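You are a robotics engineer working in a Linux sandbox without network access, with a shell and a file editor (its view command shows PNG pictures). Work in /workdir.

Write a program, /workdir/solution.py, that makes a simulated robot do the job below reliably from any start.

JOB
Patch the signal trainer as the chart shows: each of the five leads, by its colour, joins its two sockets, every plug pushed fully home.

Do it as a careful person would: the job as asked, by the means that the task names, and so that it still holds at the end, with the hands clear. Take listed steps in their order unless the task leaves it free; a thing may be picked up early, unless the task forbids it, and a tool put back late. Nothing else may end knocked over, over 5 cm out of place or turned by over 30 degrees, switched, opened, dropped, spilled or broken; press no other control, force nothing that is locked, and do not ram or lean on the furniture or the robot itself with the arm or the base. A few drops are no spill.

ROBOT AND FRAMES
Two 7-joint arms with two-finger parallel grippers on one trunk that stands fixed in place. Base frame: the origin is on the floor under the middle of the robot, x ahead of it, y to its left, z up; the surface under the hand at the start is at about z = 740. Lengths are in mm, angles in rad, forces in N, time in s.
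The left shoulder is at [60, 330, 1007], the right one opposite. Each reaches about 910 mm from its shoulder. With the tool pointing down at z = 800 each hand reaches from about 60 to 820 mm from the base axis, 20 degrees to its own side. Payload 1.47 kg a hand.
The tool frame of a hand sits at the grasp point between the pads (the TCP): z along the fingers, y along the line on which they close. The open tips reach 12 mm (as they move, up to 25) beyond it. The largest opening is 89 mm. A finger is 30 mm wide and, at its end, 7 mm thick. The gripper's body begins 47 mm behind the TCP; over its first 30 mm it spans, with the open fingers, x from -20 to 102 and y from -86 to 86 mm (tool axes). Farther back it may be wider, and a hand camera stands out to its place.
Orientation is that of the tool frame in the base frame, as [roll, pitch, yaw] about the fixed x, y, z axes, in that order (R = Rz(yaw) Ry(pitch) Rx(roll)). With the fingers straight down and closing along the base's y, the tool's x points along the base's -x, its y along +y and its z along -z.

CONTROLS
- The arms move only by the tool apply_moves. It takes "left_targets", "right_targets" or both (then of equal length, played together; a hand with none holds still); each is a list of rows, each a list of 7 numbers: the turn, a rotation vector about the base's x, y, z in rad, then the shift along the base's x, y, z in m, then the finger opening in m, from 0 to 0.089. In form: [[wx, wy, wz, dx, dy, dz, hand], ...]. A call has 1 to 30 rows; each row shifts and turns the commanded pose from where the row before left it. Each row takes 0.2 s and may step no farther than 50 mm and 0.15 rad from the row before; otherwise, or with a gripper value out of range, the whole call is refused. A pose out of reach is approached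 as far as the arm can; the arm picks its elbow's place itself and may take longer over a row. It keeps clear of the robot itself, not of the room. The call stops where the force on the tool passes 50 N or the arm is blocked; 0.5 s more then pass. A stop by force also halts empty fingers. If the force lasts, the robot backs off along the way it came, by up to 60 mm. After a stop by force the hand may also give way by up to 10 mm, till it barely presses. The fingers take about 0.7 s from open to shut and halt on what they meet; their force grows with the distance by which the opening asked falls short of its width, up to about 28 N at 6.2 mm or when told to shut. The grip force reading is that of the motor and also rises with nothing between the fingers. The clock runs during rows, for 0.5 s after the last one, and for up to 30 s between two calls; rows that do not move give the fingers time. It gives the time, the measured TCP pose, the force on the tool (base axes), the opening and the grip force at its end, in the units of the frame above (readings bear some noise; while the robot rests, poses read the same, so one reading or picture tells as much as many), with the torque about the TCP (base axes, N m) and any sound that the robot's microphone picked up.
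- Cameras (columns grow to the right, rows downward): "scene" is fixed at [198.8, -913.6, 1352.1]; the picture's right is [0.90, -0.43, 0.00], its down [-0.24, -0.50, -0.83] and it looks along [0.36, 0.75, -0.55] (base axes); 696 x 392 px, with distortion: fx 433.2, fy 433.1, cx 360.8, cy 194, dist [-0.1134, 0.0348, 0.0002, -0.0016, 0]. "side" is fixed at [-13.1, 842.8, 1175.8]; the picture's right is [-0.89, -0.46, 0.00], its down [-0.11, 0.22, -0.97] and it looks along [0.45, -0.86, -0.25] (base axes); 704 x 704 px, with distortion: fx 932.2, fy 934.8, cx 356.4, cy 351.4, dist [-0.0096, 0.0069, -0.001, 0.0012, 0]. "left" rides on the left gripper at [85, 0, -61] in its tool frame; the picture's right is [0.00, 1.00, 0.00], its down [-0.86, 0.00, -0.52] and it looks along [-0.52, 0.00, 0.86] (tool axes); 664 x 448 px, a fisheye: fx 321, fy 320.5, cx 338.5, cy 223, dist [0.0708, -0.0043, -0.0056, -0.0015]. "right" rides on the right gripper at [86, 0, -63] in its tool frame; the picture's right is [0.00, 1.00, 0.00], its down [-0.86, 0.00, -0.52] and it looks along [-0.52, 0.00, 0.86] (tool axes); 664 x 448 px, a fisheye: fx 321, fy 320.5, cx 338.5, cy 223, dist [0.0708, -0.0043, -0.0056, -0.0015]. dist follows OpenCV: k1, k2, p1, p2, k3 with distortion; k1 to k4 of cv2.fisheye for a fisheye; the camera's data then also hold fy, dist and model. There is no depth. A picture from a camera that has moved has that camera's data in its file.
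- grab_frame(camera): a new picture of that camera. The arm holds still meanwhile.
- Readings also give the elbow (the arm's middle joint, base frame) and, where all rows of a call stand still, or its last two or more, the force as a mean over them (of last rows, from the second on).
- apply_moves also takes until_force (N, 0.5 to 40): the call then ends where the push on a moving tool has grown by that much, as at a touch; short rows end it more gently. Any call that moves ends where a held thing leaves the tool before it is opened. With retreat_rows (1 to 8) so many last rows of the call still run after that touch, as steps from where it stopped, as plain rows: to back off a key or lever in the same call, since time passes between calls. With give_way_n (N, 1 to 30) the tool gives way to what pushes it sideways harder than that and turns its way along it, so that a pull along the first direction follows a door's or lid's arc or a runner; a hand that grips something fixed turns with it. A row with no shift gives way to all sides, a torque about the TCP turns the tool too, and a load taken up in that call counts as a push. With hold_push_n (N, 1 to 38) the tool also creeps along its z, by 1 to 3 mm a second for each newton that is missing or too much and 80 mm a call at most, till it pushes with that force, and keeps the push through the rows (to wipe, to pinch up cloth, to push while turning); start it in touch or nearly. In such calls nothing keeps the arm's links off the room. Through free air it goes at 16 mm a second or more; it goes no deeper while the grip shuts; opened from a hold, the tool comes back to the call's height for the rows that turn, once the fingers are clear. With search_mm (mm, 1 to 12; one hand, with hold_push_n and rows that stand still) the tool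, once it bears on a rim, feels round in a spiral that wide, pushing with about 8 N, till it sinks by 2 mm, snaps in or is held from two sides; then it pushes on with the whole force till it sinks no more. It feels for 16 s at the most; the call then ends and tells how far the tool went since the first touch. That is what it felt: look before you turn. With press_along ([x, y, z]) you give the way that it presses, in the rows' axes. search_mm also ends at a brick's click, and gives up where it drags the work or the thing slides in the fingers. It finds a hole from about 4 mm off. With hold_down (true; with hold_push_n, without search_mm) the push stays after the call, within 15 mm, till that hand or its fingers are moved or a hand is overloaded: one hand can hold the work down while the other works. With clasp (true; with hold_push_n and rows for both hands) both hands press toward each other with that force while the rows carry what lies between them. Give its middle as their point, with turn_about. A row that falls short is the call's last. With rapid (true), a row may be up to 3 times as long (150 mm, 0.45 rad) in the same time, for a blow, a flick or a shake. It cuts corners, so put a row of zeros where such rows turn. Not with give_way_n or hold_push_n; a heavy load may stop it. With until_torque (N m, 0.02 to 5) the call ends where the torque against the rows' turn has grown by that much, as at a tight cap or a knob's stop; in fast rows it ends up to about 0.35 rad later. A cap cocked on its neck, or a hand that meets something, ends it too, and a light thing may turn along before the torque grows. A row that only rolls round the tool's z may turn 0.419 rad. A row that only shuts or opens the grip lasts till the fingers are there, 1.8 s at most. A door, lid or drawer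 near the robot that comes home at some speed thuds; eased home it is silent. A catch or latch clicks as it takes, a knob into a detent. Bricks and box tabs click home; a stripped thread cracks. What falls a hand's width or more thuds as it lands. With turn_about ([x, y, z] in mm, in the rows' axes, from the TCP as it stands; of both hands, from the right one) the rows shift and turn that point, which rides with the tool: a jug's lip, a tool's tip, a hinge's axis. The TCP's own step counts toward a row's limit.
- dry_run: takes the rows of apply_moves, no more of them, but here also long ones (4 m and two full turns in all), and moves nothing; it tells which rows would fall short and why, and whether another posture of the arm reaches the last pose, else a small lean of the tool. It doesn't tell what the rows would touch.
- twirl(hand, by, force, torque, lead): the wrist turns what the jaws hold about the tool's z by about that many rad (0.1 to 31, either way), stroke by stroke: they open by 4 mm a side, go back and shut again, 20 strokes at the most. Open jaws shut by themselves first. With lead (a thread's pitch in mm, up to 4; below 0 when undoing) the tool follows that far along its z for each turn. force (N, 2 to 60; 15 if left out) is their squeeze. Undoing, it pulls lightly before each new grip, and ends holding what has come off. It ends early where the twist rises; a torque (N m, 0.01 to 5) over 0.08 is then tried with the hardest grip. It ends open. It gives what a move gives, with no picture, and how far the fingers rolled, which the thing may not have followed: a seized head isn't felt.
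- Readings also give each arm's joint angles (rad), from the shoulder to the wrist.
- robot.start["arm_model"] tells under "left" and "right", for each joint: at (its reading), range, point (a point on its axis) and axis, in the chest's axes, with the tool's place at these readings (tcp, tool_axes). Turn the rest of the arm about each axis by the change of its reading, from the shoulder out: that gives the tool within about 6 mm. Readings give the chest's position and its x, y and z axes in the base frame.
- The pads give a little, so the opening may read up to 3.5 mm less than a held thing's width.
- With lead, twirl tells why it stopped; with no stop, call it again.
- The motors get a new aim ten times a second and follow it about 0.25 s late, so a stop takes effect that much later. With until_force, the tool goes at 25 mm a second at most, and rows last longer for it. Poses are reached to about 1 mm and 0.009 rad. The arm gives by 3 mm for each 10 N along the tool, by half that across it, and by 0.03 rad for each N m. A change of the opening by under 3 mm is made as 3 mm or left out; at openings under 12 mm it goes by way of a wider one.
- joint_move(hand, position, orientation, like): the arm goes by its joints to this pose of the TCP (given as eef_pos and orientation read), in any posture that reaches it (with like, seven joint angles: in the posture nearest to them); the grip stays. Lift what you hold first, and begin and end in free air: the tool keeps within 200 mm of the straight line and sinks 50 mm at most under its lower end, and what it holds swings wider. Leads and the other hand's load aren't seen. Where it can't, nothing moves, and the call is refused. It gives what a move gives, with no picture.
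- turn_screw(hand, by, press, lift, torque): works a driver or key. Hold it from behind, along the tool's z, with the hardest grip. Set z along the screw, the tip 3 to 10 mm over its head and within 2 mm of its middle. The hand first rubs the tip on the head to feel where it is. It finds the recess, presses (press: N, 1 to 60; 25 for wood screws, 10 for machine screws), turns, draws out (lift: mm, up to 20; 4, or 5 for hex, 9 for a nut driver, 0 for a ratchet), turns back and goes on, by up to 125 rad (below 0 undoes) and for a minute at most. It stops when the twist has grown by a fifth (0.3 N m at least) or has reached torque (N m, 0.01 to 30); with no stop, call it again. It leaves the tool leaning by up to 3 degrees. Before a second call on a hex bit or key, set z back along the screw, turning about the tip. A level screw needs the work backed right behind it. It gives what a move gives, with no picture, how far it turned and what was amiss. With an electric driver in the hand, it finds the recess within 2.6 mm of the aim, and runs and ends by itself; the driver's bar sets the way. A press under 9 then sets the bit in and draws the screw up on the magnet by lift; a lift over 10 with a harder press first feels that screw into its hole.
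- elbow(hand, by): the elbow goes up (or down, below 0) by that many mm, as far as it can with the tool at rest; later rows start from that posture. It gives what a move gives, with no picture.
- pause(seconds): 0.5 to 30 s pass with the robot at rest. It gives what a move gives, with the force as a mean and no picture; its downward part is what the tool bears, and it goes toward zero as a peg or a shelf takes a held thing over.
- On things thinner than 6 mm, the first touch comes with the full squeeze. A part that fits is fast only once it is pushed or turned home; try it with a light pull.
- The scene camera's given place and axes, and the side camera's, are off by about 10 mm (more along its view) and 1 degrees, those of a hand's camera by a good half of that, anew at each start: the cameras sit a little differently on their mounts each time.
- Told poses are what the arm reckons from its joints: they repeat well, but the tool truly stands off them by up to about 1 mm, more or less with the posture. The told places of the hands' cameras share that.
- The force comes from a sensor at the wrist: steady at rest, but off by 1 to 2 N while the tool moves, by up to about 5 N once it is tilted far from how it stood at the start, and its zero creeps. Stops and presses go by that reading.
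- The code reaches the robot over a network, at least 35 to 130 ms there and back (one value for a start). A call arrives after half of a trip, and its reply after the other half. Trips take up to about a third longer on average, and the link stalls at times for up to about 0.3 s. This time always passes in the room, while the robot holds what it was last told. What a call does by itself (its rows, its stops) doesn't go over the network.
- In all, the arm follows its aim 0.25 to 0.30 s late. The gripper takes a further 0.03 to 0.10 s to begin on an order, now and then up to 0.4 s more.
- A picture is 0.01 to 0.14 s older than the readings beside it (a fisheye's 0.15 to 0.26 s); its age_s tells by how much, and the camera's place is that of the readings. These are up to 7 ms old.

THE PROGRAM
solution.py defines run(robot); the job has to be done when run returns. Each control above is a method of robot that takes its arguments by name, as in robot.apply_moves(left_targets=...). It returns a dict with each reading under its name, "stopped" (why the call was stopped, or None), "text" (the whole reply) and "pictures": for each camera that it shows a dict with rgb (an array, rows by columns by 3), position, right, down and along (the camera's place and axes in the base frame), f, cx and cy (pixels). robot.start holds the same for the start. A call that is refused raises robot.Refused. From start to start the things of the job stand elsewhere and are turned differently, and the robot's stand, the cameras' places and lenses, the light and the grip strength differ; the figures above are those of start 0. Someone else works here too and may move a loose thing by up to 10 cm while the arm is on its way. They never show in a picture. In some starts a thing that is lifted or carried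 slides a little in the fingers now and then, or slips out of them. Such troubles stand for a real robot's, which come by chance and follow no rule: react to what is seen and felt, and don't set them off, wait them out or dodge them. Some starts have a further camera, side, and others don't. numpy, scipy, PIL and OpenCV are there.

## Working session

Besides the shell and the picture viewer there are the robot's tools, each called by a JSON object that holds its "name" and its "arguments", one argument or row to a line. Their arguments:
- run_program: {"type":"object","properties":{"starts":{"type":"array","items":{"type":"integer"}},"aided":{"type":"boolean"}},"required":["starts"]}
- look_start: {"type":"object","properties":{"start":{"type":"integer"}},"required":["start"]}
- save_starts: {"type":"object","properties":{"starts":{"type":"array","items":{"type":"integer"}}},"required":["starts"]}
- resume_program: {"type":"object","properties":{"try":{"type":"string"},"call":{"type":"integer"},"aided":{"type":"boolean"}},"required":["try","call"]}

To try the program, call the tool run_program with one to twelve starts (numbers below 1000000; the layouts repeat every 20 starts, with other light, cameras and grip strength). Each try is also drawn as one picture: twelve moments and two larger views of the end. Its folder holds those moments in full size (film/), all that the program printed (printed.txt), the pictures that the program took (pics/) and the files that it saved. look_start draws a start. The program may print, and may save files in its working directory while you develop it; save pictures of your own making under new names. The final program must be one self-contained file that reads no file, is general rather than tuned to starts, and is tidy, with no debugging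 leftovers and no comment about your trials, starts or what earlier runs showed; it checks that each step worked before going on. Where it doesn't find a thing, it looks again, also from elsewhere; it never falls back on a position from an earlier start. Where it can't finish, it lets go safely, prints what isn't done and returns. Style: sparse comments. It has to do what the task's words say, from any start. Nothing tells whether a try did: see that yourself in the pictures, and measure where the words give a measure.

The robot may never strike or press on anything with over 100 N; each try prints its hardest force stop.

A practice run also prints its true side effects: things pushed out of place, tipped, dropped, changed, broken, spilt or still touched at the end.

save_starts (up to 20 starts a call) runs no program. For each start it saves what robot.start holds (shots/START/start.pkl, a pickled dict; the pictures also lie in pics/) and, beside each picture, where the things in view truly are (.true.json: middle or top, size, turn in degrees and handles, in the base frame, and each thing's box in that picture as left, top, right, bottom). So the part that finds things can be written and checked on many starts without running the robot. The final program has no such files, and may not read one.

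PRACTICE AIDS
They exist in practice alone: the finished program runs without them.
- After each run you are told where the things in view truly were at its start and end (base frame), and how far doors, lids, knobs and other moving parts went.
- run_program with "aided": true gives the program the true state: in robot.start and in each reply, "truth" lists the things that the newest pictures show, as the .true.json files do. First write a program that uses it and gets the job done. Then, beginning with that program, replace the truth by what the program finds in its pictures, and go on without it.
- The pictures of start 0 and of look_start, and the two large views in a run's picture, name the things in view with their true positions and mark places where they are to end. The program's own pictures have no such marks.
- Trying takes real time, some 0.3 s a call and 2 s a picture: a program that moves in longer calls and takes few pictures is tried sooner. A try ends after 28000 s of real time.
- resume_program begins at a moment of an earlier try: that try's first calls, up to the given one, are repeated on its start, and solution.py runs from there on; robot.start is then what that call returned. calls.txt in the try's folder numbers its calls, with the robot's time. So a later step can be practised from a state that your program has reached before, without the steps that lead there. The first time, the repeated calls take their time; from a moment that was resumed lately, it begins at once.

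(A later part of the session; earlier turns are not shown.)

{"name": "run_program", "arguments": {
  "starts": [260,263,273,276,278,279,271,264,262,261,266,269],
  "aided": false
}}

```text
start 260: the program ran to its end; ended at 785 s after 402 calls; force stops 1, the hardest at 50 N; side effects: none; picture: runs/028_start260/film.png
truly, at the start (base frame, mm): red patch lead middle [484.0, -251.0, 743.0]; red patch plug middle [478.0, -64.0, 747.0], turned -32.0 degrees; red patch plug middle [499.0, -438.0, 747.0], turned -147.0 degrees; blue patch lead middle [503.0, -242.0, 744.0]; blue patch plug middle [512.0, -63.0, 747.0], turned -151.0 degrees; blue patch plug middle [463.0, -417.0, 747.0], turned -122.0 degrees; yellow patch lead middle [390.0, -175.0, 743.0]; yellow patch plug middle [415.0, 11.0, 747.0], turned 4.0 degrees; yellow patch plug middle [366.0, -362.0, 747.0], turned 155.0 degrees; green patch lead middle [408.0, -276.0, 743.0]; green patch plug middle [420.0, -89.0, 747.0], turned 138.0 degrees; green patch plug middle [401.0, -464.0, 747.0], turned 33.0 degrees; white patch lead middle [321.0, -231.0, 743.0]; white patch plug middle [330.0, -43.0, 747.0], turned 2.0 degrees; white patch plug middle [310.0, -419.0, 747.0], turned 171.0 degrees; brass thumb nut middle [369.0, 18.0, 747.0], turned -90.0 degrees
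truly, at the end (base frame, mm): red patch lead middle [511.0, -211.0, 764.0]; red patch plug middle [547.0, -122.0, 786.0], turned -78.0 degrees; red patch plug middle [573.0, -331.0, 786.0], turned 101.0 degrees; blue patch lead middle [518.0, -252.0, 764.0]; blue patch plug middle [552.0, -157.0, 786.0], turned -81.0 degrees; blue patch plug middle [577.0, -366.0, 786.0], turned 100.0 degrees; yellow patch lead middle [461.0, -256.0, 764.0]; yellow patch plug middle [560.0, -227.0, 786.0], turned -23.0 degrees; yellow patch plug middle [564.0, -261.0, 786.0], turned 116.0 degrees; green patch lead middle [478.0, -359.0, 763.0]; green patch plug middle [569.0, -296.0, 786.0], turned 38.0 degrees; green patch plug middle [581.0, -400.0, 786.0], turned 141.0 degrees; white patch lead middle [486.0, -462.0, 764.0]; white patch plug middle [585.0, -435.0, 786.0], turned 0.0 degrees; white patch plug middle [590.0, -470.0, 786.0], turned -160.0 degrees; signal trainer middle [631.0, -271.0, 795.0], turned -83.0 degrees
10 [2, 3, 2, 2, 2]

start 263: the program ran to its end; ended at 766 s after 413 calls; force stops 0; side effects: none; picture: runs/028_start263/film.png
truly, at the start (base frame, mm): red patch lead middle [625.0, -148.0, 743.0]; red patch plug middle [665.0, 35.0, 747.0], turned -9.0 degrees; red patch plug middle [584.0, -332.0, 747.0], turned 0.0 degrees; blue patch lead middle [572.0, -251.0, 743.0]; blue patch plug middle [564.0, -63.0, 747.0], turned 109.0 degrees; blue patch plug middle [582.0, -439.0, 747.0], turned 92.0 degrees; yellow patch lead middle [453.0, -132.0, 743.0]; yellow patch plug middle [424.0, 54.0, 747.0], turned 11.0 degrees; yellow patch plug middle [480.0, -318.0, 747.0], turned -177.0 degrees; green patch lead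 middle [506.0, -213.0, 743.0]; green patch plug middle [508.0, -25.0, 747.0], turned 178.0 degrees; green patch plug middle [504.0, -401.0, 747.0], turned 5.0 degrees; white patch lead middle [411.0, -218.0, 743.0]; white patch plug middle [419.0, -30.0, 747.0], turned 2.0 degrees; white patch plug middle [403.0, -406.0, 747.0], turned 172.0 degrees; brass thumb nut middle [469.0, 68.0, 747.0], turned -90.0 degrees
truly, at the end (base frame, mm): red patch lead middle [623.0, -172.0, 763.0]; red patch plug middle [651.0, -87.0, 786.0], turned -82.0 degrees; red patch plug middle [670.0, -296.0, 786.0], turned 101.0 degrees; blue patch lead middle [620.0, -215.0, 765.0]; blue patch plug middle [655.0, -122.0, 786.0], turned -82.0 degrees; blue patch plug middle [673.0, -331.0, 786.0], turned 98.0 degrees; yellow patch lead middle [561.0, -218.0, 765.0]; yellow patch plug middle [661.0, -192.0, 786.0], turned -44.0 degrees; yellow patch plug middle [664.0, -227.0, 786.0], turned 171.0 degrees; green patch lead middle [574.0, -320.0, 763.0]; green patch plug middle [667.0, -261.0, 786.0], turned 62.0 degrees; green patch plug middle [676.0, -366.0, 786.0], turned -169.0 degrees; white patch lead middle [583.0, -409.0, 764.0]; white patch plug middle [682.0, -436.0, 786.0], turned -18.0 degrees; white patch plug middle [679.0, -401.0, 786.0], turned 160.0 degrees; signal trainer middle [730.0, -238.0, 795.0], turned -85.0 degrees
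10 [3, 2, 2, 2, 2]

start 273: the program ran to its end; ended at 769 s after 403 calls; force stops 0; side effects: none; picture: runs/028_start273/film.png
truly, at the start (base frame, mm): red patch lead middle [505.0, -269.0, 744.0]; red patch plug middle [561.0, -92.0, 747.0], turned -39.0 degrees; red patch plug middle [491.0, -454.0, 747.0], turned 173.0 degrees; blue patch lead middle [468.0, -171.0, 744.0]; blue patch plug middle [506.0, 12.0, 747.0], turned -161.0 degrees; blue patch plug middle [451.0, -359.0, 747.0], turned 32.0 degrees; yellow patch lead middle [373.0, -230.0, 743.0]; yellow patch plug middle [373.0, -42.0, 747.0], turned -19.0 degrees; yellow patch plug middle [373.0, -418.0, 747.0], turned -165.0 degrees; green patch lead middle [495.0, -175.0, 743.0]; green patch plug middle [468.0, 9.0, 747.0], turned -142.0 degrees; green patch plug middle [528.0, -359.0, 747.0], turned -13.0 degrees; white patch lead middle [305.0, -164.0, 743.0]; white patch plug middle [304.0, 24.0, 747.0], turned 5.0 degrees; white patch plug middle [305.0, -352.0, 747.0], turned 174.0 degrees; brass thumb nut middle [369.0, 68.0, 747.0], turned -90.0 degrees
truly, at the end (base frame, mm): red patch lead middle [482.0, -149.0, 763.0]; red patch plug middle [565.0, -41.0, 786.0], turned -90.0 degrees; red patch plug middle [563.0, -251.0, 786.0], turned -95.0 degrees; blue patch lead middle [489.0, -176.0, 764.0]; blue patch plug middle [565.0, -76.0, 786.0], turned -90.0 degrees; blue patch plug middle [563.0, -286.0, 786.0], turned 93.0 degrees; yellow patch lead middle [461.0, -169.0, 771.0]; yellow patch plug middle [564.0, -146.0, 786.0], turned -90.0 degrees; yellow patch plug middle [564.0, -181.0, 786.0], turned 147.0 degrees; green patch lead middle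 [480.0, -239.0, 766.0]; green patch plug middle [564.0, -216.0, 786.0], turned -88.0 degrees; green patch plug middle [562.0, -321.0, 786.0], turned 96.0 degrees; white patch lead middle [460.0, -370.0, 765.0]; white patch plug middle [562.0, -356.0, 786.0], turned -137.0 degrees; white patch plug middle [562.0, -391.0, 786.0], turned -130.0 degrees; signal trainer middle [629.0, -199.0, 795.0], turned -91.0 degrees
10 [3, 2, 2, 3, 2]

start 276: the program ran to its end; ended at 730 s after 380 calls; force stops 0; side effects: none; picture: runs/028_start276/film.png
truly, at the start (base frame, mm): red patch lead middle [567.0, -284.0, 743.0]; red patch plug middle [598.0, -99.0, 747.0], turned -25.0 degrees; red patch plug middle [537.0, -470.0, 747.0], turned 179.0 degrees; blue patch lead middle [585.0, -363.0, 743.0]; blue patch plug middle [641.0, -184.0, 747.0], turned 84.0 degrees; blue patch plug middle [554.0, -548.0, 747.0], turned 40.0 degrees; yellow patch lead middle [423.0, -330.0, 743.0]; yellow patch plug middle [423.0, -142.0, 747.0], turned -19.0 degrees; yellow patch plug middle [423.0, -518.0, 747.0], turned -165.0 degrees; green patch lead middle [485.0, -318.0, 743.0]; green patch plug middle [500.0, -130.0, 747.0], turned 175.0 degrees; green patch plug middle [471.0, -505.0, 747.0], turned 1.0 degrees; white patch lead middle [380.0, -327.0, 743.0]; white patch plug middle [385.0, -139.0, 747.0], turned 3.0 degrees; white patch plug middle [375.0, -515.0, 747.0], turned 172.0 degrees; brass thumb nut middle [419.0, -32.0, 747.0], turned -90.0 degrees
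truly, at the end (base frame, mm): red patch lead middle [593.0, -280.0, 763.0]; red patch plug middle [645.0, -200.0, 786.0], turned -89.0 degrees; red patch plug middle [634.0, -409.0, 786.0], turned 90.0 degrees; blue patch lead middle [590.0, -323.0, 764.0]; blue patch plug middle [643.0, -235.0, 786.0], turned -91.0 degrees; blue patch plug middle [632.0, -444.0, 786.0], turned 90.0 degrees; yellow patch lead middle [537.0, -317.0, 765.0]; yellow patch plug middle [639.0, -304.0, 786.0], turned 16.0 degrees; yellow patch plug middle [637.0, -339.0, 786.0], turned 111.0 degrees; green patch lead middle [535.0, -420.0, 763.0]; green patch plug middle [636.0, -374.0, 786.0], turned 56.0 degrees; green patch plug middle [630.0, -479.0, 786.0], turned 149.0 degrees; white patch lead middle [525.0, -523.0, 765.0]; white patch plug middle [628.0, -514.0, 786.0], turned 175.0 degrees; white patch plug middle [626.0, -549.0, 786.0], turned -134.0 degrees; signal trainer middle [701.0, -361.0, 795.0], turned -93.0 degrees
10 [2, 3, 2, 2, 2]

start 278: the program ran to its end; ended at 836 s after 433 calls; force stops 0; side effects: none; picture: runs/028_start278/film.png
truly, at the start (base frame, mm): red patch lead middle [503.0, -264.0, 743.0]; red patch plug middle [507.0, -76.0, 747.0], turned -4.0 degrees; red patch plug middle [499.0, -452.0, 747.0], turned 178.0 degrees; blue patch lead middle [545.0, -169.0, 743.0]; blue patch plug middle [528.0, 18.0, 747.0], turned -166.0 degrees; blue patch plug middle [563.0, -356.0, 747.0], turned -3.0 degrees; yellow patch lead middle [458.0, -203.0, 743.0]; yellow patch plug middle [450.0, -15.0, 747.0], turned 6.0 degrees; yellow patch plug middle [465.0, -391.0, 747.0], turned 176.0 degrees; green patch lead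 middle [423.0, -227.0, 743.0]; green patch plug middle [416.0, -39.0, 747.0], turned -179.0 degrees; green patch plug middle [430.0, -414.0, 747.0], turned 8.0 degrees; white patch lead middle [321.0, -223.0, 743.0]; white patch plug middle [326.0, -35.0, 747.0], turned 3.0 degrees; white patch plug middle [315.0, -411.0, 747.0], turned 172.0 degrees; brass thumb nut middle [369.0, 68.0, 747.0], turned -90.0 degrees
truly, at the end (base frame, mm): red patch lead middle [518.0, -144.0, 764.0]; red patch plug middle [581.0, -48.0, 786.0], turned -87.0 degrees; red patch plug middle [590.0, -258.0, 786.0], turned 97.0 degrees; blue patch lead middle [525.0, -178.0, 765.0]; blue patch plug middle [582.0, -83.0, 786.0], turned -88.0 degrees; blue patch plug middle [592.0, -293.0, 786.0], turned 95.0 degrees; yellow patch lead middle [488.0, -156.0, 771.0]; yellow patch plug middle [586.0, -153.0, 786.0], turned -87.0 degrees; yellow patch plug middle [587.0, -188.0, 786.0], turned 154.0 degrees; green patch lead middle [494.0, -278.0, 764.0]; green patch plug middle [589.0, -223.0, 786.0], turned 60.0 degrees; green patch plug middle [594.0, -328.0, 786.0], turned 175.0 degrees; white patch lead middle [494.0, -383.0, 764.0]; white patch plug middle [595.0, -363.0, 786.0], turned -9.0 degrees; white patch plug middle [597.0, -398.0, 786.0], turned 151.0 degrees; signal trainer middle [653.0, -203.0, 795.0], turned -87.0 degrees
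10 [2, 4, 3, 2, 2]

start 279: the program ran to its end; ended at 931 s after 496 calls; force stops 0; side effects: none; picture: runs/028_start279/film.png
truly, at the start (base frame, mm): red patch lead middle [511.0, -122.0, 743.0]; red patch plug middle [516.0, 66.0, 747.0], turned -5.0 degrees; red patch plug middle [505.0, -310.0, 747.0], turned 178.0 degrees; blue patch lead middle [520.0, -265.0, 743.0]; blue patch plug middle [525.0, -77.0, 747.0], turned -173.0 degrees; blue patch plug middle [516.0, -453.0, 747.0], turned -10.0 degrees; yellow patch lead middle [373.0, -230.0, 743.0]; yellow patch plug middle [373.0, -42.0, 747.0], turned -19.0 degrees; yellow patch plug middle [373.0, -418.0, 747.0], turned -165.0 degrees; green patch lead middle [428.0, -221.0, 743.0]; green patch plug middle [430.0, -33.0, 747.0], turned 179.0 degrees; green patch plug middle [427.0, -409.0, 747.0], turned 5.0 degrees; white patch lead middle [320.0, -213.0, 743.0]; white patch plug middle [306.0, -26.0, 747.0], turned 9.0 degrees; white patch plug middle [334.0, -401.0, 747.0], turned 178.0 degrees; iron yoke middle [459.0, 100.0, 753.0], turned -90.0 degrees
truly, at the end (base frame, mm): red patch lead middle [481.0, -168.0, 763.0]; red patch plug middle [550.0, -48.0, 786.0], turned -82.0 degrees; red patch plug middle [577.0, -256.0, 786.0], turned -106.0 degrees; blue patch lead middle [471.0, -214.0, 755.0]; blue patch plug middle [503.0, -54.0, 747.0], turned -37.0 degrees; blue patch plug middle [581.0, -291.0, 786.0], turned 167.0 degrees; yellow patch lead middle [465.0, -182.0, 764.0]; yellow patch plug middle [563.0, -152.0, 786.0], turned -10.0 degrees; yellow patch plug middle [568.0, -186.0, 786.0], turned 139.0 degrees; green patch lead middle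 [482.0, -284.0, 763.0]; green patch plug middle [572.0, -221.0, 786.0], turned 47.0 degrees; green patch plug middle [585.0, -325.0, 786.0], turned -153.0 degrees; white patch lead middle [491.0, -387.0, 765.0]; white patch plug middle [590.0, -360.0, 786.0], turned 124.0 degrees; white patch plug middle [594.0, -395.0, 786.0], turned -110.0 degrees; signal trainer middle [634.0, -196.0, 795.0], turned -83.0 degrees
9 [3, 7, 2, 2, 3]

start 271: the program ran to its end; ended at 912 s after 473 calls; force stops 0; side effects: none; picture: runs/028_start271/film.png
truly, at the start (base frame, mm): red patch lead middle [619.0, -186.0, 743.0]; red patch plug middle [633.0, 1.0, 747.0], turned -7.0 degrees; red patch plug middle [604.0, -373.0, 747.0], turned 175.0 degrees; blue patch lead middle [571.0, -203.0, 743.0]; blue patch plug middle [586.0, -16.0, 747.0], turned -176.0 degrees; blue patch plug middle [555.0, -390.0, 747.0], turned -13.0 degrees; yellow patch lead middle [467.0, -226.0, 743.0]; yellow patch plug middle [467.0, -38.0, 747.0], turned 3.0 degrees; yellow patch plug middle [467.0, -414.0, 747.0], turned 174.0 degrees; green patch lead middle [519.0, -221.0, 743.0]; green patch plug middle [526.0, -34.0, 747.0], turned 177.0 degrees; green patch plug middle [513.0, -409.0, 747.0], turned 3.0 degrees; white patch lead middle [404.0, -189.0, 743.0]; white patch plug middle [406.0, -1.0, 747.0], turned 4.0 degrees; white patch plug middle [400.0, -377.0, 747.0], turned 173.0 degrees; brass thumb nut middle [469.0, 68.0, 747.0], turned -90.0 degrees
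truly, at the end (base frame, mm): red patch lead middle [651.0, -112.0, 765.0]; red patch plug middle [685.0, -32.0, 786.0], turned 96.0 degrees; red patch plug middle [667.0, -241.0, 786.0], turned 94.0 degrees; blue patch lead middle [628.0, -153.0, 764.0]; blue patch plug middle [682.0, -67.0, 786.0], turned -93.0 degrees; blue patch plug middle [663.0, -276.0, 786.0], turned 87.0 degrees; yellow patch lead middle [573.0, -142.0, 766.0]; yellow patch plug middle [676.0, -136.0, 786.0], turned 38.0 degrees; yellow patch plug middle [673.0, -171.0, 786.0], turned 168.0 degrees; green patch lead middle [589.0, -220.0, 766.0]; green patch plug middle [670.0, -206.0, 786.0], turned -91.0 degrees; green patch plug middle [660.0, -311.0, 786.0], turned 90.0 degrees; white patch lead middle [554.0, -352.0, 765.0]; white patch plug middle [657.0, -346.0, 786.0], turned 56.0 degrees; white patch plug middle [654.0, -381.0, 786.0], turned 170.0 degrees; signal trainer middle [736.0, -195.0, 795.0], turned -95.0 degrees
10 [7, 2, 2, 2, 2]

start 264: the program ran to its end; ended at 708 s after 371 calls; force stops 0; side effects: none; picture: runs/028_start264/film.png
truly, at the start (base frame, mm): red patch lead middle [479.0, -165.0, 743.0]; red patch plug middle [502.0, 22.0, 747.0], turned -10.0 degrees; red patch plug middle [454.0, -351.0, 747.0], turned 172.0 degrees; blue patch lead middle [396.0, -185.0, 743.0]; blue patch plug middle [397.0, 3.0, 747.0], turned -172.0 degrees; blue patch plug middle [395.0, -373.0, 747.0], turned -9.0 degrees; yellow patch lead middle [326.0, -206.0, 743.0]; yellow patch plug middle [328.0, -18.0, 747.0], turned 3.0 degrees; yellow patch plug middle [324.0, -394.0, 747.0], turned 173.0 degrees; green patch lead middle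 [361.0, -185.0, 743.0]; green patch plug middle [365.0, 2.0, 747.0], turned 178.0 degrees; green patch plug middle [357.0, -373.0, 747.0], turned 4.0 degrees; white patch lead middle [270.0, -229.0, 743.0]; white patch plug middle [292.0, -42.0, 747.0], turned -2.0 degrees; white patch plug middle [248.0, -416.0, 747.0], turned 167.0 degrees; brass thumb nut middle [319.0, 68.0, 747.0], turned -90.0 degrees
truly, at the end (base frame, mm): red patch lead middle [459.0, -118.0, 766.0]; red patch plug middle [553.0, -20.0, 786.0], turned -77.0 degrees; red patch plug middle [537.0, -229.0, 786.0], turned -160.0 degrees; blue patch lead middle [498.0, -141.0, 765.0]; blue patch plug middle [551.0, -55.0, 786.0], turned -92.0 degrees; blue patch plug middle [535.0, -264.0, 786.0], turned 89.0 degrees; yellow patch lead middle [443.0, -130.0, 765.0]; yellow patch plug middle [545.0, -124.0, 786.0], turned -45.0 degrees; yellow patch plug middle [543.0, -159.0, 786.0], turned 142.0 degrees; green patch lead middle [460.0, -210.0, 766.0]; green patch plug middle [540.0, -194.0, 786.0], turned -90.0 degrees; green patch plug middle [532.0, -299.0, 786.0], turned 92.0 degrees; white patch lead middle [427.0, -341.0, 765.0]; white patch plug middle [530.0, -334.0, 786.0], turned -86.0 degrees; white patch plug middle [527.0, -369.0, 786.0], turned -117.0 degrees; signal trainer middle [606.0, -182.0, 795.0], turned -94.0 degrees
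10 [2, 2, 2, 2, 2]

start 262: the program ran to its end; ended at 668 s after 371 calls; force stops 0; side effects: none; picture: runs/028_start262/film.png
truly, at the start (base frame, mm): red patch lead middle [627.0, -235.0, 743.0]; red patch plug middle [632.0, -47.0, 747.0], turned -5.0 degrees; red patch plug middle [622.0, -423.0, 747.0], turned 178.0 degrees; blue patch lead middle [554.0, -210.0, 743.0]; blue patch plug middle [567.0, -22.0, 747.0], turned -175.0 degrees; blue patch plug middle [543.0, -398.0, 747.0], turned -12.0 degrees; yellow patch lead middle [473.0, -230.0, 743.0]; yellow patch plug middle [473.0, -42.0, 747.0], turned -19.0 degrees; yellow patch plug middle [473.0, -418.0, 747.0], turned -165.0 degrees; green patch lead middle [510.0, -230.0, 743.0]; green patch plug middle [510.0, -42.0, 747.0], turned -156.0 degrees; green patch plug middle [510.0, -418.0, 747.0], turned -20.0 degrees; white patch lead middle [432.0, -227.0, 743.0]; white patch plug middle [431.0, -39.0, 747.0], turned 5.0 degrees; white patch plug middle [432.0, -415.0, 747.0], turned 174.0 degrees; brass thumb nut middle [469.0, 68.0, 747.0], turned -90.0 degrees
truly, at the end (base frame, mm): red patch lead middle [610.0, -136.0, 763.0]; red patch plug middle [708.0, -42.0, 786.0], turned -97.0 degrees; red patch plug middle [680.0, -250.0, 786.0], turned -115.0 degrees; blue patch lead middle [607.0, -169.0, 764.0]; blue patch plug middle [704.0, -77.0, 786.0], turned -44.0 degrees; blue patch plug middle [675.0, -285.0, 786.0], turned -118.0 degrees; yellow patch lead middle [593.0, -142.0, 773.0]; yellow patch plug middle [694.0, -146.0, 786.0], turned -98.0 degrees; yellow patch plug middle [690.0, -181.0, 786.0], turned -163.0 degrees; green patch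 lead middle [601.0, -226.0, 771.0]; green patch plug middle [685.0, -215.0, 786.0], turned -76.0 degrees; green patch plug middle [671.0, -319.0, 786.0], turned 89.0 degrees; white patch lead middle [563.0, -355.0, 765.0]; white patch plug middle [666.0, -354.0, 786.0], turned -133.0 degrees; white patch plug middle [661.0, -389.0, 786.0], turned -153.0 degrees; signal trainer middle [752.0, -207.0, 795.0], turned -98.0 degrees
10 [3, 2, 2, 2, 2]

start 261: the program ran to its end; ended at 654 s after 353 calls; force stops 0; side effects: none; picture: runs/028_start261/film.png
truly, at the start (base frame, mm): red patch lead middle [512.0, -228.0, 743.0]; red patch plug middle [515.0, -40.0, 747.0], turned -4.0 degrees; red patch plug middle [508.0, -416.0, 747.0], turned 179.0 degrees; blue patch lead middle [452.0, -216.0, 743.0]; blue patch plug middle [453.0, -28.0, 747.0], turned -171.0 degrees; blue patch plug middle [452.0, -404.0, 747.0], turned -9.0 degrees; yellow patch lead middle [373.0, -230.0, 743.0]; yellow patch plug middle [373.0, -42.0, 747.0], turned -19.0 degrees; yellow patch plug middle [373.0, -418.0, 747.0], turned -165.0 degrees; green patch lead middle [408.0, -226.0, 743.0]; green patch plug middle [408.0, -38.0, 747.0], turned 179.0 degrees; green patch plug middle [408.0, -414.0, 747.0], turned 5.0 degrees; white patch lead middle [332.0, -157.0, 743.0]; white patch plug middle [327.0, 31.0, 747.0], turned 6.0 degrees; white patch plug middle [337.0, -345.0, 747.0], turned 175.0 degrees; brass thumb nut middle [369.0, 68.0, 747.0], turned -90.0 degrees
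truly, at the end (base frame, mm): red patch lead middle [473.0, -151.0, 766.0]; red patch plug middle [552.0, -38.0, 786.0], turned -85.0 degrees; red patch plug middle [567.0, -247.0, 786.0], turned -96.0 degrees; blue patch lead middle [516.0, -167.0, 765.0]; blue patch plug middle [554.0, -72.0, 786.0], turned -83.0 degrees; blue patch plug middle [570.0, -282.0, 786.0], turned 98.0 degrees; yellow patch lead middle [459.0, -168.0, 765.0]; yellow patch plug middle [560.0, -142.0, 786.0], turned 78.0 degrees; yellow patch plug middle [562.0, -177.0, 786.0], turned -154.0 degrees; green patch lead middle [471.0, -270.0, 763.0]; green patch plug middle [565.0, -212.0, 786.0], turned 54.0 degrees; green patch plug middle [572.0, -317.0, 786.0], turned 144.0 degrees; white patch lead middle [475.0, -374.0, 765.0]; white patch plug middle [575.0, -352.0, 786.0], turned 163.0 degrees; white patch plug middle [578.0, -387.0, 786.0], turned 136.0 degrees; signal trainer middle [628.0, -190.0, 795.0], turned -86.0 degrees
10 [2, 2, 2, 2, 2]

start 266: the program ran to its end; ended at 777 s after 411 calls; force stops 0; side effects: none; picture: runs/028_start266/film.png
truly, at the start (base frame, mm): red patch lead middle [535.0, -203.0, 743.0]; red patch plug middle [537.0, -15.0, 747.0], turned -4.0 degrees; red patch plug middle [533.0, -391.0, 747.0], turned 179.0 degrees; blue patch lead middle [493.0, -194.0, 743.0]; blue patch plug middle [490.0, -6.0, 747.0], turned -170.0 degrees; blue patch plug middle [497.0, -382.0, 747.0], turned -7.0 degrees; yellow patch lead middle [421.0, -182.0, 743.0]; yellow patch plug middle [417.0, 6.0, 747.0], turned 4.0 degrees; yellow patch plug middle [425.0, -370.0, 747.0], turned 175.0 degrees; green patch lead middle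 [460.0, -230.0, 743.0]; green patch plug middle [460.0, -42.0, 747.0], turned -156.0 degrees; green patch plug middle [460.0, -418.0, 747.0], turned -20.0 degrees; white patch lead middle [379.0, -211.0, 743.0]; white patch plug middle [364.0, -24.0, 747.0], turned 9.0 degrees; white patch plug middle [393.0, -399.0, 747.0], turned 178.0 degrees; brass thumb nut middle [419.0, 68.0, 747.0], turned -90.0 degrees
truly, at the end (base frame, mm): red patch lead middle [560.0, -146.0, 761.0]; red patch plug middle [620.0, -64.0, 786.0], turned -95.0 degrees; red patch plug middle [582.0, -271.0, 786.0], turned 123.0 degrees; blue patch lead middle [545.0, -180.0, 773.0]; blue patch plug middle [614.0, -99.0, 786.0], turned -79.0 degrees; blue patch plug middle [576.0, -305.0, 786.0], turned 82.0 degrees; yellow patch lead middle [498.0, -167.0, 765.0]; yellow patch plug middle [601.0, -168.0, 786.0], turned 13.0 degrees; yellow patch plug middle [595.0, -202.0, 786.0], turned 99.0 degrees; green patch lead middle [524.0, -236.0, 763.0]; green patch plug middle [589.0, -236.0, 786.0], turned 81.0 degrees; green patch plug middle [570.0, -340.0, 786.0], turned 101.0 degrees; white patch lead middle [460.0, -371.0, 765.0]; white patch plug middle [564.0, -374.0, 786.0], turned 43.0 degrees; white patch plug middle [557.0, -409.0, 786.0], turned -141.0 degrees; signal trainer middle [656.0, -231.0, 795.0], turned -100.0 degrees
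10 [4, 2, 2, 2, 2]

start 269: the program ran to its end; ended at 694 s after 358 calls; force stops 0; side effects: none; picture: runs/028_start269/film.png
truly, at the start (base frame, mm): red patch lead middle [592.0, -235.0, 743.0]; red patch plug middle [579.0, -47.0, 747.0], turned 1.0 degrees; red patch plug middle [605.0, -422.0, 747.0], turned -177.0 degrees; blue patch lead middle [548.0, -210.0, 743.0]; blue patch plug middle [546.0, -22.0, 747.0], turned -171.0 degrees; blue patch plug middle [551.0, -398.0, 747.0], turned -8.0 degrees; yellow patch lead middle [473.0, -230.0, 743.0]; yellow patch plug middle [473.0, -42.0, 747.0], turned -19.0 degrees; yellow patch plug middle [473.0, -418.0, 747.0], turned -165.0 degrees; green patch lead middle [510.0, -205.0, 743.0]; green patch plug middle [512.0, -17.0, 747.0], turned 179.0 degrees; green patch plug middle [509.0, -393.0, 747.0], turned 5.0 degrees; white patch lead middle [408.0, -217.0, 743.0]; white patch plug middle [416.0, -29.0, 747.0], turned 2.0 degrees; white patch plug middle [400.0, -405.0, 747.0], turned 171.0 degrees; brass thumb nut middle [469.0, 68.0, 747.0], turned -90.0 degrees
truly, at the end (base frame, mm): red patch lead middle [554.0, -177.0, 764.0]; red patch plug middle [630.0, -64.0, 786.0], turned -72.0 degrees; red patch plug middle [649.0, -273.0, 786.0], turned -100.0 degrees; blue patch lead middle [599.0, -193.0, 765.0]; blue patch plug middle [633.0, -99.0, 786.0], turned -82.0 degrees; blue patch plug middle [652.0, -308.0, 786.0], turned 98.0 degrees; yellow patch lead middle [540.0, -196.0, 765.0]; yellow patch plug middle [640.0, -169.0, 786.0], turned -47.0 degrees; yellow patch plug middle [643.0, -204.0, 786.0], turned 106.0 degrees; green patch lead middle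 [554.0, -297.0, 763.0]; green patch plug middle [646.0, -238.0, 786.0], turned -52.0 degrees; green patch plug middle [656.0, -343.0, 786.0], turned 103.0 degrees; white patch lead middle [559.0, -402.0, 765.0]; white patch plug middle [659.0, -378.0, 786.0], turned 165.0 degrees; white patch plug middle [662.0, -413.0, 786.0], turned 112.0 degrees; signal trainer middle [709.0, -215.0, 795.0], turned -85.0 degrees
10 [2, 2, 2, 2, 2]
```

```bash
cd /workdir/dev; python3 sum.py $(cd ../runs; ls -d 028_*) | grep -vE "s1 .*[0-9] take F[0-9]+ snap [-0-9.]+$" | grep -v "inspect\|END"; grep -n -B14 -A6 "passed\|blocked" ../runs/028_start260/log.txt | cut -c1-330
```

```text
== 028_start260
p6 c15 s1  blue[ 462.3 -413.4 ]@-87/0.96 8 take lean4 z767.3 F18 snap 0.00
p12 c47 s1  blue[509.4 -96.7 ]@74/0.95 2 BLOCKED take NSQ turn-90 z769.6 w26.2 setdown
p14 c64 s1  blue[ 443 -135.9 ]@71/0.96 2 take lean4 z767.3 F15 snap -1.0
p20 c100 s1  red[ 498.4 -434.4 ]@-86/0.95 7 take lean4 z767.3 search F17 snap -0.5
p26 c135 s1  red[479.2 -68.5 ]@69/0.95 1 take lean4 z767.3 F18 snap 0.00
p32 c177 s1  green[ 400.8 -460.9 ]@-92/0.98 9 take lean4 z767.3 search F18 snap -0.5
p38 c211 s1  green[ 423.9 -135.2 ]@88/0.96 6 take lean4 z767.3 F15 snap 0.00
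p44 c247 s1  yellow[ 365.8 -358.6 ]@-98/0.91 5 take lean4 z767.3 search F13 snap 0.00
p50 c284 s1  yellow[413.7 6.1 ]@82/0.86 4 take lean4 z767.3 F16 snap 0.50
p56 c319 s1  white[ 309.4 -416.8 ]@-94/0.95 11 take lean4 z767.3 F16 snap 0.50
p62 c355 s1  white[ 371.7 -221.3 ]@100/0.99 10 take lean4 z767.3 F18 snap 0.50
== 028_start261
p6 c15 s1  red[ 509.3 -412.5 ]@-91/0.91 7 take lean4 z767.3 F13 snap -0.5
p12 c48 s1  red[515.2 -43.4 ]@40/0.86 1 take lean4 z767.3 w17.1 F12 snap -0.5
p18 c78 s1  blue[ 452.5 -400.9 ]@-91/0.91 8 take lean4 z767.3 F16 snap 0.00
p24 c111 s1  blue[454 -35.8 ]@71/0.94 2 take lean4 z767.3 F13 snap -0.5
p30 c145 s1  green[ 409 -411.2 ]@-91/0.96 9 take lean4 z767.3 F16 snap 0.00
p36 c179 s1  green[408.9 -50.1 ]@89/0.94 6 take lean4 z767.3 F11 snap 0.00
p42 c211 s1  yellow[ 374.5 -415.3 ]@-90/0.90 5 take lean4 z767.3 F9 snap 1.00
p48 c244 s1  yellow[375.6 -49.2 ]@63/0.88 4 take lean4 z767.3 F15 snap 1.00
p54 c277 s1  white[ 336.3 -342.7 ]@-89/0.94 11 take lean4 z767.3 F17 snap 0.50
p60 c312 s1  white[ 367.1 -132.7 ]@99/0.99 10 take lean4 z767.3 F14 snap 0.00
== 028_start262
p6 c15 s1  red[ 621.6 -418.8 ]@-91/0.88 7 take NSQ lean16 z770.1 w15.5 setdown
p8 c33 s1  red[ 589.6 -377.7 ]@-62/0.87 7 take lean4 z767.3 F18 snap -0.5
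p14 c68 s1  red[634.5 -44.6 ]@26/0.84 1 take lean4 z767.3 w17.1 F10 snap -0.5
p20 c100 s1  blue[ 542.2 -394.3 ]@-95/0.95 8 take lean4 z767.3 F13 snap -0.5
p26 c130 s1  blue[565 -25.3 ]@60/0.94 2 take lean4 z767.3 F10 snap -0.5
p32 c160 s1  green[ 509.5 -414.4 ]@-91/0.89 9 take lean4 z767.3 F19 snap 0.00
p38 c196 s1  green[508 -46.8 ]@83/0.94 6 take lean4 z767.3 F16 snap 0.00
p44 c232 s1  yellow[ 472.7 -414.1 ]@-91/0.89 5 take lean4 z767.3 F12 snap 1.00
p50 c263 s1  yellow[468 -43.9 ]@69/0.80 4 take lean4 z767.3 w17.1 F16 snap 0.50
p56 c297 s1  white[ 430.3 -414.4 ]@-92/0.80 11 take lean4 z767.3 F17 snap 1.00
p62 c330 s1  white[ 450.8 -112 ]@106/0.99 10 take lean4 z767.3 F16 snap 0.50
== 028_start263
p8 c19 s3  red[ 584.9 -327.6 ]@-101/0.97 7 take lean4 z769.8 F19 snap 0.00
p16 c56 s3  red[642 -28.2 ]@59/0.97 1 take NSQ turn-80 z769.6 w27.5 setdown
p20 c78 s3  red[569.6 5.2 ]@73/0.96 1 take lean4 z767.3 search F16 snap 0.00
p28 c117 s3  blue[ 581.7 -435.8 ]@-83/0.95 8 take lean4 z767.3 F13 snap -0.5
p36 c153 s3  blue[563.8 -69.3 ]@71/0.96 2 take lean4 z767.3 F18 snap 0.00
p44 c191 s3  green[ 504.6 -398 ]@-91/0.96 9 take lean4 z767.3 F17 snap 0.00
p52 c229 s3  green[515 -99.6 ]@88/0.98 6 take lean4 z767.3 F17 snap 0.00
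p58 c265 s1  yellow[ 480.7 -314.8 ]@-81/0.89 5 take lean4 z767.3 search F16 snap 0.50
p66 c304 s3  yellow[439 19.6 ]@104/0.92 4 take lean4 z767.3 F16 snap 1.00
p72 c338 s1  white[417.5 -31.7 ]@89/0.89 11 take lean4 z767.3 F15 snap 0.00
p78 c370 s1  white[ 372.6 -388.2 ]@-132/0.87 10 take lean4 z769.8 F19 snap 1.00
== 028_start264
p8 c20 s3  red[ 454.6 -347.7 ]@-97/0.96 7 take lean4 z767.3 F11 snap -0.5
p14 c53 s1  red[504.4 16.3 ]@44/0.91 1 take lean4 z767.3 F15 snap -0.5
p20 c84 s1  blue[ 395.2 -370.7 ]@-91/0.96 8 take lean4 z767.3 F15 snap -0.5
p26 c118 s1  blue[395.6 -1.8 ]@79/0.96 2 take lean4 z767.3 F12 snap -0.5
p32 c153 s1  green[ 356.8 -370.2 ]@-92/0.97 9 take lean4 z767.3 F13 snap -0.5
p38 c187 s1  green[366.7 -16.4 ]@89/0.95 6 take lean4 z767.3 search F12 snap 0.00
p44 c223 s1  yellow[ 324.3 -391 ]@-91/0.91 5 take lean4 z767.3 F18 snap 0.50
p50 c258 s1  yellow[328.6 -21.8 ]@67/0.91 4 take lean4 z767.3 F15 snap 1.00
p56 c293 s1  white[ 246.8 -415.1 ]@-98/0.89 11 take lean4 z767.3 F14 snap 0.00
p62 c326 s1  white[ 310.6 -101.2 ]@103/0.99 10 take lean4 z767.3 F18 snap 0.50
== 028_start266
p7 c17 s1  red[ 533.6 -387.9 ]@-90/0.89 7 take NSQ turn90 z769.6 w26.1 setdown
p9 c35 s1  blue[ 497.3 -378.9 ]@-89/0.92 8 take lean4 z767.3 F11 snap -0.5
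p15 c69 s1  blue[491.3 -13.9 ]@80/0.93 2 take lean4 z767.3 F14 snap 0.00
p21 c101 s1  green[ 460.2 -415.3 ]@-90/0.93 9 take lean4 z767.3 F17 snap -0.5
p27 c137 s1  green[461.7 -44.7 ]@81/0.95 6 take lean4 z767.3 F15 snap -0.5
p33 c169 s1  red[ 372.7 -303.5 ]@-149/0.92 7 take lean4 z769.8 F13 snap -0.5
p39 c202 s1  red[552.9 -22.7 ]@108/0.91 1 take NSQ turn180 z769.9 setdown
p41 c218 s1  red[523.3 -28.6 ]@117/0.91 1 take lean4 z767.3 search F16 snap -0.5
p47 c260 s1  yellow[ 424.9 -367.4 ]@-89/0.89 5 take lean4 z767.3 F19 snap 1.00
p53 c294 s1  yellow[417.9 3.4 ]@66/0.88 4 take lean4 z767.3 F16 snap 1.00
p59 c329 s1  white[ 392 -399.1 ]@-86/0.93 11 take lean4 z767.3 F19 snap 1.00
p65 c367 s1  white[ 380.5 -116.5 ]@95/0.98 10 take lean4 z767.3 F16 snap 0.00
== 028_start269
p6 c15 s1  red[ 603.3 -418.4 ]@-86/0.92 7 take lean4 z767.3 search F18 snap 0.00
p12 c51 s1  red[582.9 -54.9 ]@43/0.95 1 take lean4 z767.3 F16 snap 0.00
p18 c84 s1  blue[ 549.1 -394.1 ]@-90/0.94 8 take lean4 z767.3 F14 snap 0.00
p24 c114 s1  blue[546.8 -43.9 ]@78/0.94 2 take lean4 z767.3 F18 snap 0.50
p30 c151 s1  green[ 507.6 -389.7 ]@-91/0.97 9 take lean4 z767.3 F12 snap 0.00
p36 c182 s1  green[514.8 -73.7 ]@82/0.95 6 take lean4 z767.3 F18 snap 0.00
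p42 c215 s1  yellow[ 472.5 -413.1 ]@-90/0.91 5 take lean4 z767.3 search F14 snap 1.00
p48 c250 s1  yellow[474.7 -46.5 ]@59/0.91 4 take lean4 z767.3 F18 snap 1.00
p54 c285 s1  white[ 397.9 -401.3 ]@-93/0.90 11 take lean4 z767.3 F16 snap 1.50
p60 c317 s1  white[ 447.6 -158.4 ]@99/0.97 10 take lean4 z767.3 F18 snap 1.00
== 028_start271
p6 c15 s1  red[ 604.7 -371.3 ]@-94/0.88 7 take NSQ lean13 z769.3 w15.7 setdown
p8 c33 s1  blue[ 555.5 -387.8 ]@-95/0.93 8 take lean4 z767.3 F9 snap -0.5
p14 c63 s1  blue[587.7 -19.5 ]@74/0.92 2 take lean4 z767.3 F15 snap -0.5
p20 c97 s1  red[ 495.3 -267.5 ]@-146/0.91 7 take lean4 z769.8 F16 snap -0.5
p26 c130 s1  red[667.9 37.5 ]@80/0.88 1 take NSQ turn-90 z769.6 w25.9 setdown
p28 c147 s1  red[629.1 49.6 ]@107/0.88 1 take NSQ turn180 z769.9 setdown
p30 c163 s1  red[601.7 31.1 ]@134/0.88 1 take NSQ turn180 z769.9 setdown
p32 c179 s1  green[ 513.9 -402.9 ]@-93/0.95 9 take lean4 z767.3 F16 snap -0.5
p38 c212 s1  green[525.3 -35.6 ]@83/0.94 6 take lean4 z767.3 F18 snap -0.5
p44 c247 s1  yellow[ 467.2 -411.5 ]@-90/0.89 5 take lean4 z767.3 F18 snap 0.50
p50 c281 s1  yellow[470.2 -44.2 ]@60/0.92 4 take lean4 z767.3 F18 snap 0.50
p56 c314 s1  white[ 399.4 -376.5 ]@-92/0.92 11 take lean4 z767.3 F17 snap 0.00
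p62 c344 s1  white[ 437.9 -116 ]@104/0.98 10 take lean4 z767.3 F14 snap 0.00
p68 c375 s1  red[579 10.8 ]@159/0.82 1 take NSQ turn180 z769.9 setdown
p70 c393 s1  red[554.9 -10.1 ]@177/0.85 1 take lean4 z767.3 search F24 NOSNAP 10.0 take lean4 z805.6 F15 snap 0.00
== 028_start273
p6 c15 s1  red[ 492.2 -451.5 ]@-91/0.95 7 take lean4 z767.3 F17 snap -0.5
p12 c47 s1  red[548.1 -77.8 ]@25/0.92 1 take NSQ lean20 z770.8 w16.0 setdown
p14 c64 s1  red[428 -93.3 ]@35/0.88 1 take lean4 z767.3 w17.2 F18 snap -1.0
p20 c100 s1  green[ 527.7 -357.6 ]@-83/0.90 9 take NSQ lean16 z770.1 w15.6 setdown
p22 c117 s1  blue[ 452.2 -356.8 ]@-96/0.91 8 take lean4 z767.3 F16 snap 0.00
p28 c151 s1  blue[501.3 -14.5 ]@72/0.82 2 take lean4 z769.8 F14 snap 0.00
p34 c183 s1  green[ 494.3 -336.2 ]@-94/0.91 9 take lean4 z767.3 F17 snap 0.00
p40 c220 s1  green[464.8 -42.9 ]@77/0.93 6 take lean4 z767.3 F15 snap 0.00
p46 c256 s1  yellow[ 373.6 -416 ]@-90/0.87 5 take lean4 z767.3 F18 snap 0.50
p52 c291 s1  yellow[371.1 -45 ]@62/0.83 4 take lean4 z767.3 w17.2 F14 snap 0.00
p58 c325 s1  white[ 304.9 -350.6 ]@-91/0.87 11 take lean4 z767.3 F21 snap 0.50
p64 c361 s1  white[ 345.3 -132.3 ]@102/0.99 10 take lean4 z767.3 F16 snap 0.00
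== 028_start276
p6 c15 s1  blue[ 554.7 -544.9 ]@-96/0.87 8 take lean4 z767.3 F13 snap -0.5
p12 c47 s1  blue[ 639.3 -188.6 ]@56/0.87 2 AIM-NONE DRAG TAKE-FAIL lean4 z766.2 w3.2
p14 c63 s1  blue[ 587.1 -237.9 ]@34/0.85 2 take lean4 z769.8 F15 snap -0.5
p20 c96 s1  red[ 537.1 -465.7 ]@-78/0.90 7 take lean4 z767.3 F16 snap -0.5
p26 c132 s1  red[ 591.7 -127.2 ]@62/0.88 1 take lean4 z767.3 F12 snap 0.00
p32 c166 s1  green[ 471.5 -502.3 ]@-95/0.91 9 take lean4 z767.3 F16 snap 0.00
p38 c199 s1  green[ 499.5 -194.2 ]@82/0.94 6 take lean4 z767.3 F20 snap 0.00
p44 c234 s1  yellow[ 422.8 -515 ]@-91/0.91 5 take lean4 z767.3 F14 snap 1.00
p50 c268 s1  yellow[ 422.3 -148.7 ]@80/0.86 4 take lean4 z767.3 F16 snap 1.00
p56 c302 s1  white[ 373.9 -513.9 ]@-92/0.89 11 take lean4 z767.3 F19 snap 0.50
p62 c337 s1  white[ 417.3 -279.4 ]@102/0.98 10 take lean4 z767.3 F15 snap 0.50
== 028_start278
p8 c20 s3  blue[ 561.7 -351.3 ]@-85/0.91 8 take NSQ lean20 z770.8 w15.5 setdown
p10 c37 s1  red[ 498 -447.7 ]@-91/0.88 7 take lean4 z767.3 F13 snap 0.00
p16 c67 s1  red[498.6 -74.1 ]@72/0.90 1 take lean4 z767.3 F17 snap 0.00
p22 c102 s1  blue[ 381 -307.9 ]@-132/0.89 8 take lean4 z767.3 F19 snap 0.00
p28 c140 s1  blue[531.3 -9.9 ]@76/0.78 2 take NSQ lean13 z769.3 w15.5 setdown
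p32 c162 s3  blue[501 -3.9 ]@79/0.93 2 take lean4 z767.3 F10 snap 0.00
p38 c194 s1  yellow[ 465 -387.4 ]@-88/0.87 5 take lean4 z767.3 F18 snap 0.50
p44 c229 s1  yellow[444.2 -13.9 ]@61/0.76 4 take NSQ turn180 z769.9 w17.1 setdown
p49 c253 s3  yellow[484.1 -19.7 ]@51/0.88 4 take lean4 z767.3 w17.1 F14 snap 0.00
p55 c287 s1  green[ 429.5 -410.7 ]@-88/0.95 9 take lean4 z767.3 search F17 snap 0.00
p61 c322 s1  green[418.1 -59.4 ]@92/0.93 6 take lean4 z767.3 F20 snap 0.50
p69 c361 s3  white[ 313.4 -408.1 ]@-93/0.90 11 take lean4 z767.3 F13 snap 0.50
p75 c391 s1  white[ 362.1 -149 ]@108/0.99 10 take lean4 z767.3 F17 snap 2.00
== 028_start279
p7 c17 s2  red[ 505.7 -305.5 ]@-91/0.94 7 take lean4 z769.8 F16 snap -0.5
p13 c51 s1  red[507.1 15.3 ]@68/0.89 1 take NSQ lean16 z770.1 w15.5 setdown
p15 c67 s1  red[466.1 7.7 ]@69/0.90 1 take lean4 z767.3 F14 snap 0.00
p21 c98 s1  blue[ 516.3 -449.3 ]@-91/0.88 8 take lean4 z767.3 F16 snap 0.00
p27 c135 s1  blue[518.5 -73 ]@67/0.94 2 take NSQ lean16 z770.1
p32 c159 s4  blue[508.9 -44.2 ]@65/0.59 2 TAKE-FAIL NSQ lean16 z770.1 w20.7 DRAG TAKE-FAIL lean4 z766.2 w3.3
p36 c181 s2  blue[508.1 -45.7 ]@59/0.83 2 TAKE-FAIL NSQ lean20 z770.8 w20.7 DRAG TAKE-FAIL lean4 z766.2 w2.2
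p39 c202 s2  blue[502.7 -56.5 ]@58/0.94 2 AIM-NONE
p42 c209 s2  green[ 427.7 -405.2 ]@-91/0.95 9 take lean4 z767.3 F12 snap 0.00
p51 c246 s4  green[432.1 -62.5 ]@87/0.96 6 take lean4 z767.3 F16 snap 0.00
p58 c282 s2  yellow[ 373.8 -414 ]@-90/0.90 5 take lean4 z767.3 F16 snap 0.50
p67 c322 s4  yellow[377 -48.2 ]@58/0.91 4 take lean4 z767.3 F16 snap 0.50
p76 c362 s4  white[ 334.1 -398.5 ]@-85/0.97 11 take lean4 z767.3 F14 snap 0.50
p85 c401 s4  white[ 356.1 -160.4 ]@106/0.99 10 take lean4 z767.3 ENTER-FAIL setdown
p91 c433 s2  white[ 348.1 -192.2 ]@108/0.99 10 take lean4 z767.3 F16 snap 0.50
p98 c468 s2  blue[502 -56 ]@58/0.93 2 AIM-NONE DRAG TAKE-FAIL lean4 z766.2 w24.4
81- < survey = None [green[ 401.1 -461.3  747. ]@-92/0.98, red[ 499.1 -435.5  747. ]@-87/0.96, white[ 309.2 -417.3  747. ]@-94/0.96, red[477.5 -66.  747. ]@91/0.96, green[419.5 -90.9 747. ]@85/0.95, blue[509.4 -96.7 747. ]@74/0.95, white[328.9 -43.3 747. ]@87/0.93, yellow[ 366.2 -359.2  747. ]@-97/0.89, yellow[414.1   9.3 747. ]
82- < choose = [blue[509.4 -96.7 747. ]@74/0.95, 2]  
83- > patch_one  blue[509.4 -96.7 747. ]@74/0.95 2
84-   > aim  blue[509.4 -96.7 747. ]@74/0.95
85-     < plan = Grip(sq=False,turn=-90,lean=0,w=54,z=769.6,held=None)  
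86-     #49 t87 r n9 [ 508.  -102.2  885.2] F [ 0.2  0.4 -0.2] w 54.3 J [ 0.5 -0.1 -2.4]  
87-     #50 PIC 13 aim
88-     < plan = Grip(sq=False,turn=-90,lean=0,w=54,z=769.6,held=None)  
89-   < aim = [blue[508.8 -97.1 747. ]@74/0.95, Grip(sq=False,turn=-90,lean=0,w=54,z=769.6,held=None)]  
90-   > take  Grip(sq=False,turn=-90,lean=0,w=54,z=769.6,held=None)
91-     #51 t89 r n3 [ 507.6 -103.1  885.3] F [-0.1  0.   0. ] w 54.3 J [ 0.5 -0.1 -2.4]  
92-     #52 t94 r n4 [ 506.6 -103.1  785.5] F [-0.2  0.1 -0.1] w 54.3 J [ 0.5 -0.1 -2.4] {'until_force': 6} 
93-     #53 t94 r n1 [ 507.5 -102.2  786. ] F [-0.2  0.1  0. ] w 54.3 J [ 0.5 -0.1 -2.4]  
94-     #54 t97 r n8 [ 508.  -103.3  770.4] F [-0.1 -0.2  2.3] w 54.3 J [ 0.5 -0.  -2.4] {'until_force': 2.5} 
95:     #55 t98 r n3 [ 508.6 -101.2  775.1] F [-0.2  1.4  5.5] w 26.2 J [ 0.5 -0.  -2.4]  stops so far: 1, the hardest at 50 N | stopped in row 2 (right hand): the force on the tool passed its limit at 50 N (the readings are from after the stop); the commanded pose is now the measured one
96-   < take = True Grip(sq=False,turn=-90,lean=0,w=54,z=769.6,held=[ 1.   0.  26.5]) 
97-   #56 t101 r n2 [ 508.1 -100.5  829.5] F [-0.1  0.3 -0.2] w 26.2 J [ 0.5 -0.  -2.4] {'until_force': 6} stops so far: 1, the hardest at 50 N
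98-   #57 t104 r n2 [ 513.  -134.9  885.8] F [-0.3  0.2 -0.2] w 26.2 J [ 0.5 -0.1 -2.5] {'until_force': 6} stops so far: 1, the hardest at 50 N
99-   > set_down  Grip(sq=False,turn=-90,lean=0,w=54,z=769.6,held=[ 1.   0.  26.5])
100-     < free_spot = blue[ 444.8 -137.1  747. ]@74/0.00  
101-     #58 t108 r n4 [ 445.2 -137.9  885. ] F [-0.2  0.1 -0.2] w 26.2 J [ 0.5 -0.  -2.4] {'until_force': 6} stops so far: 1, the hardest at 50 N
```

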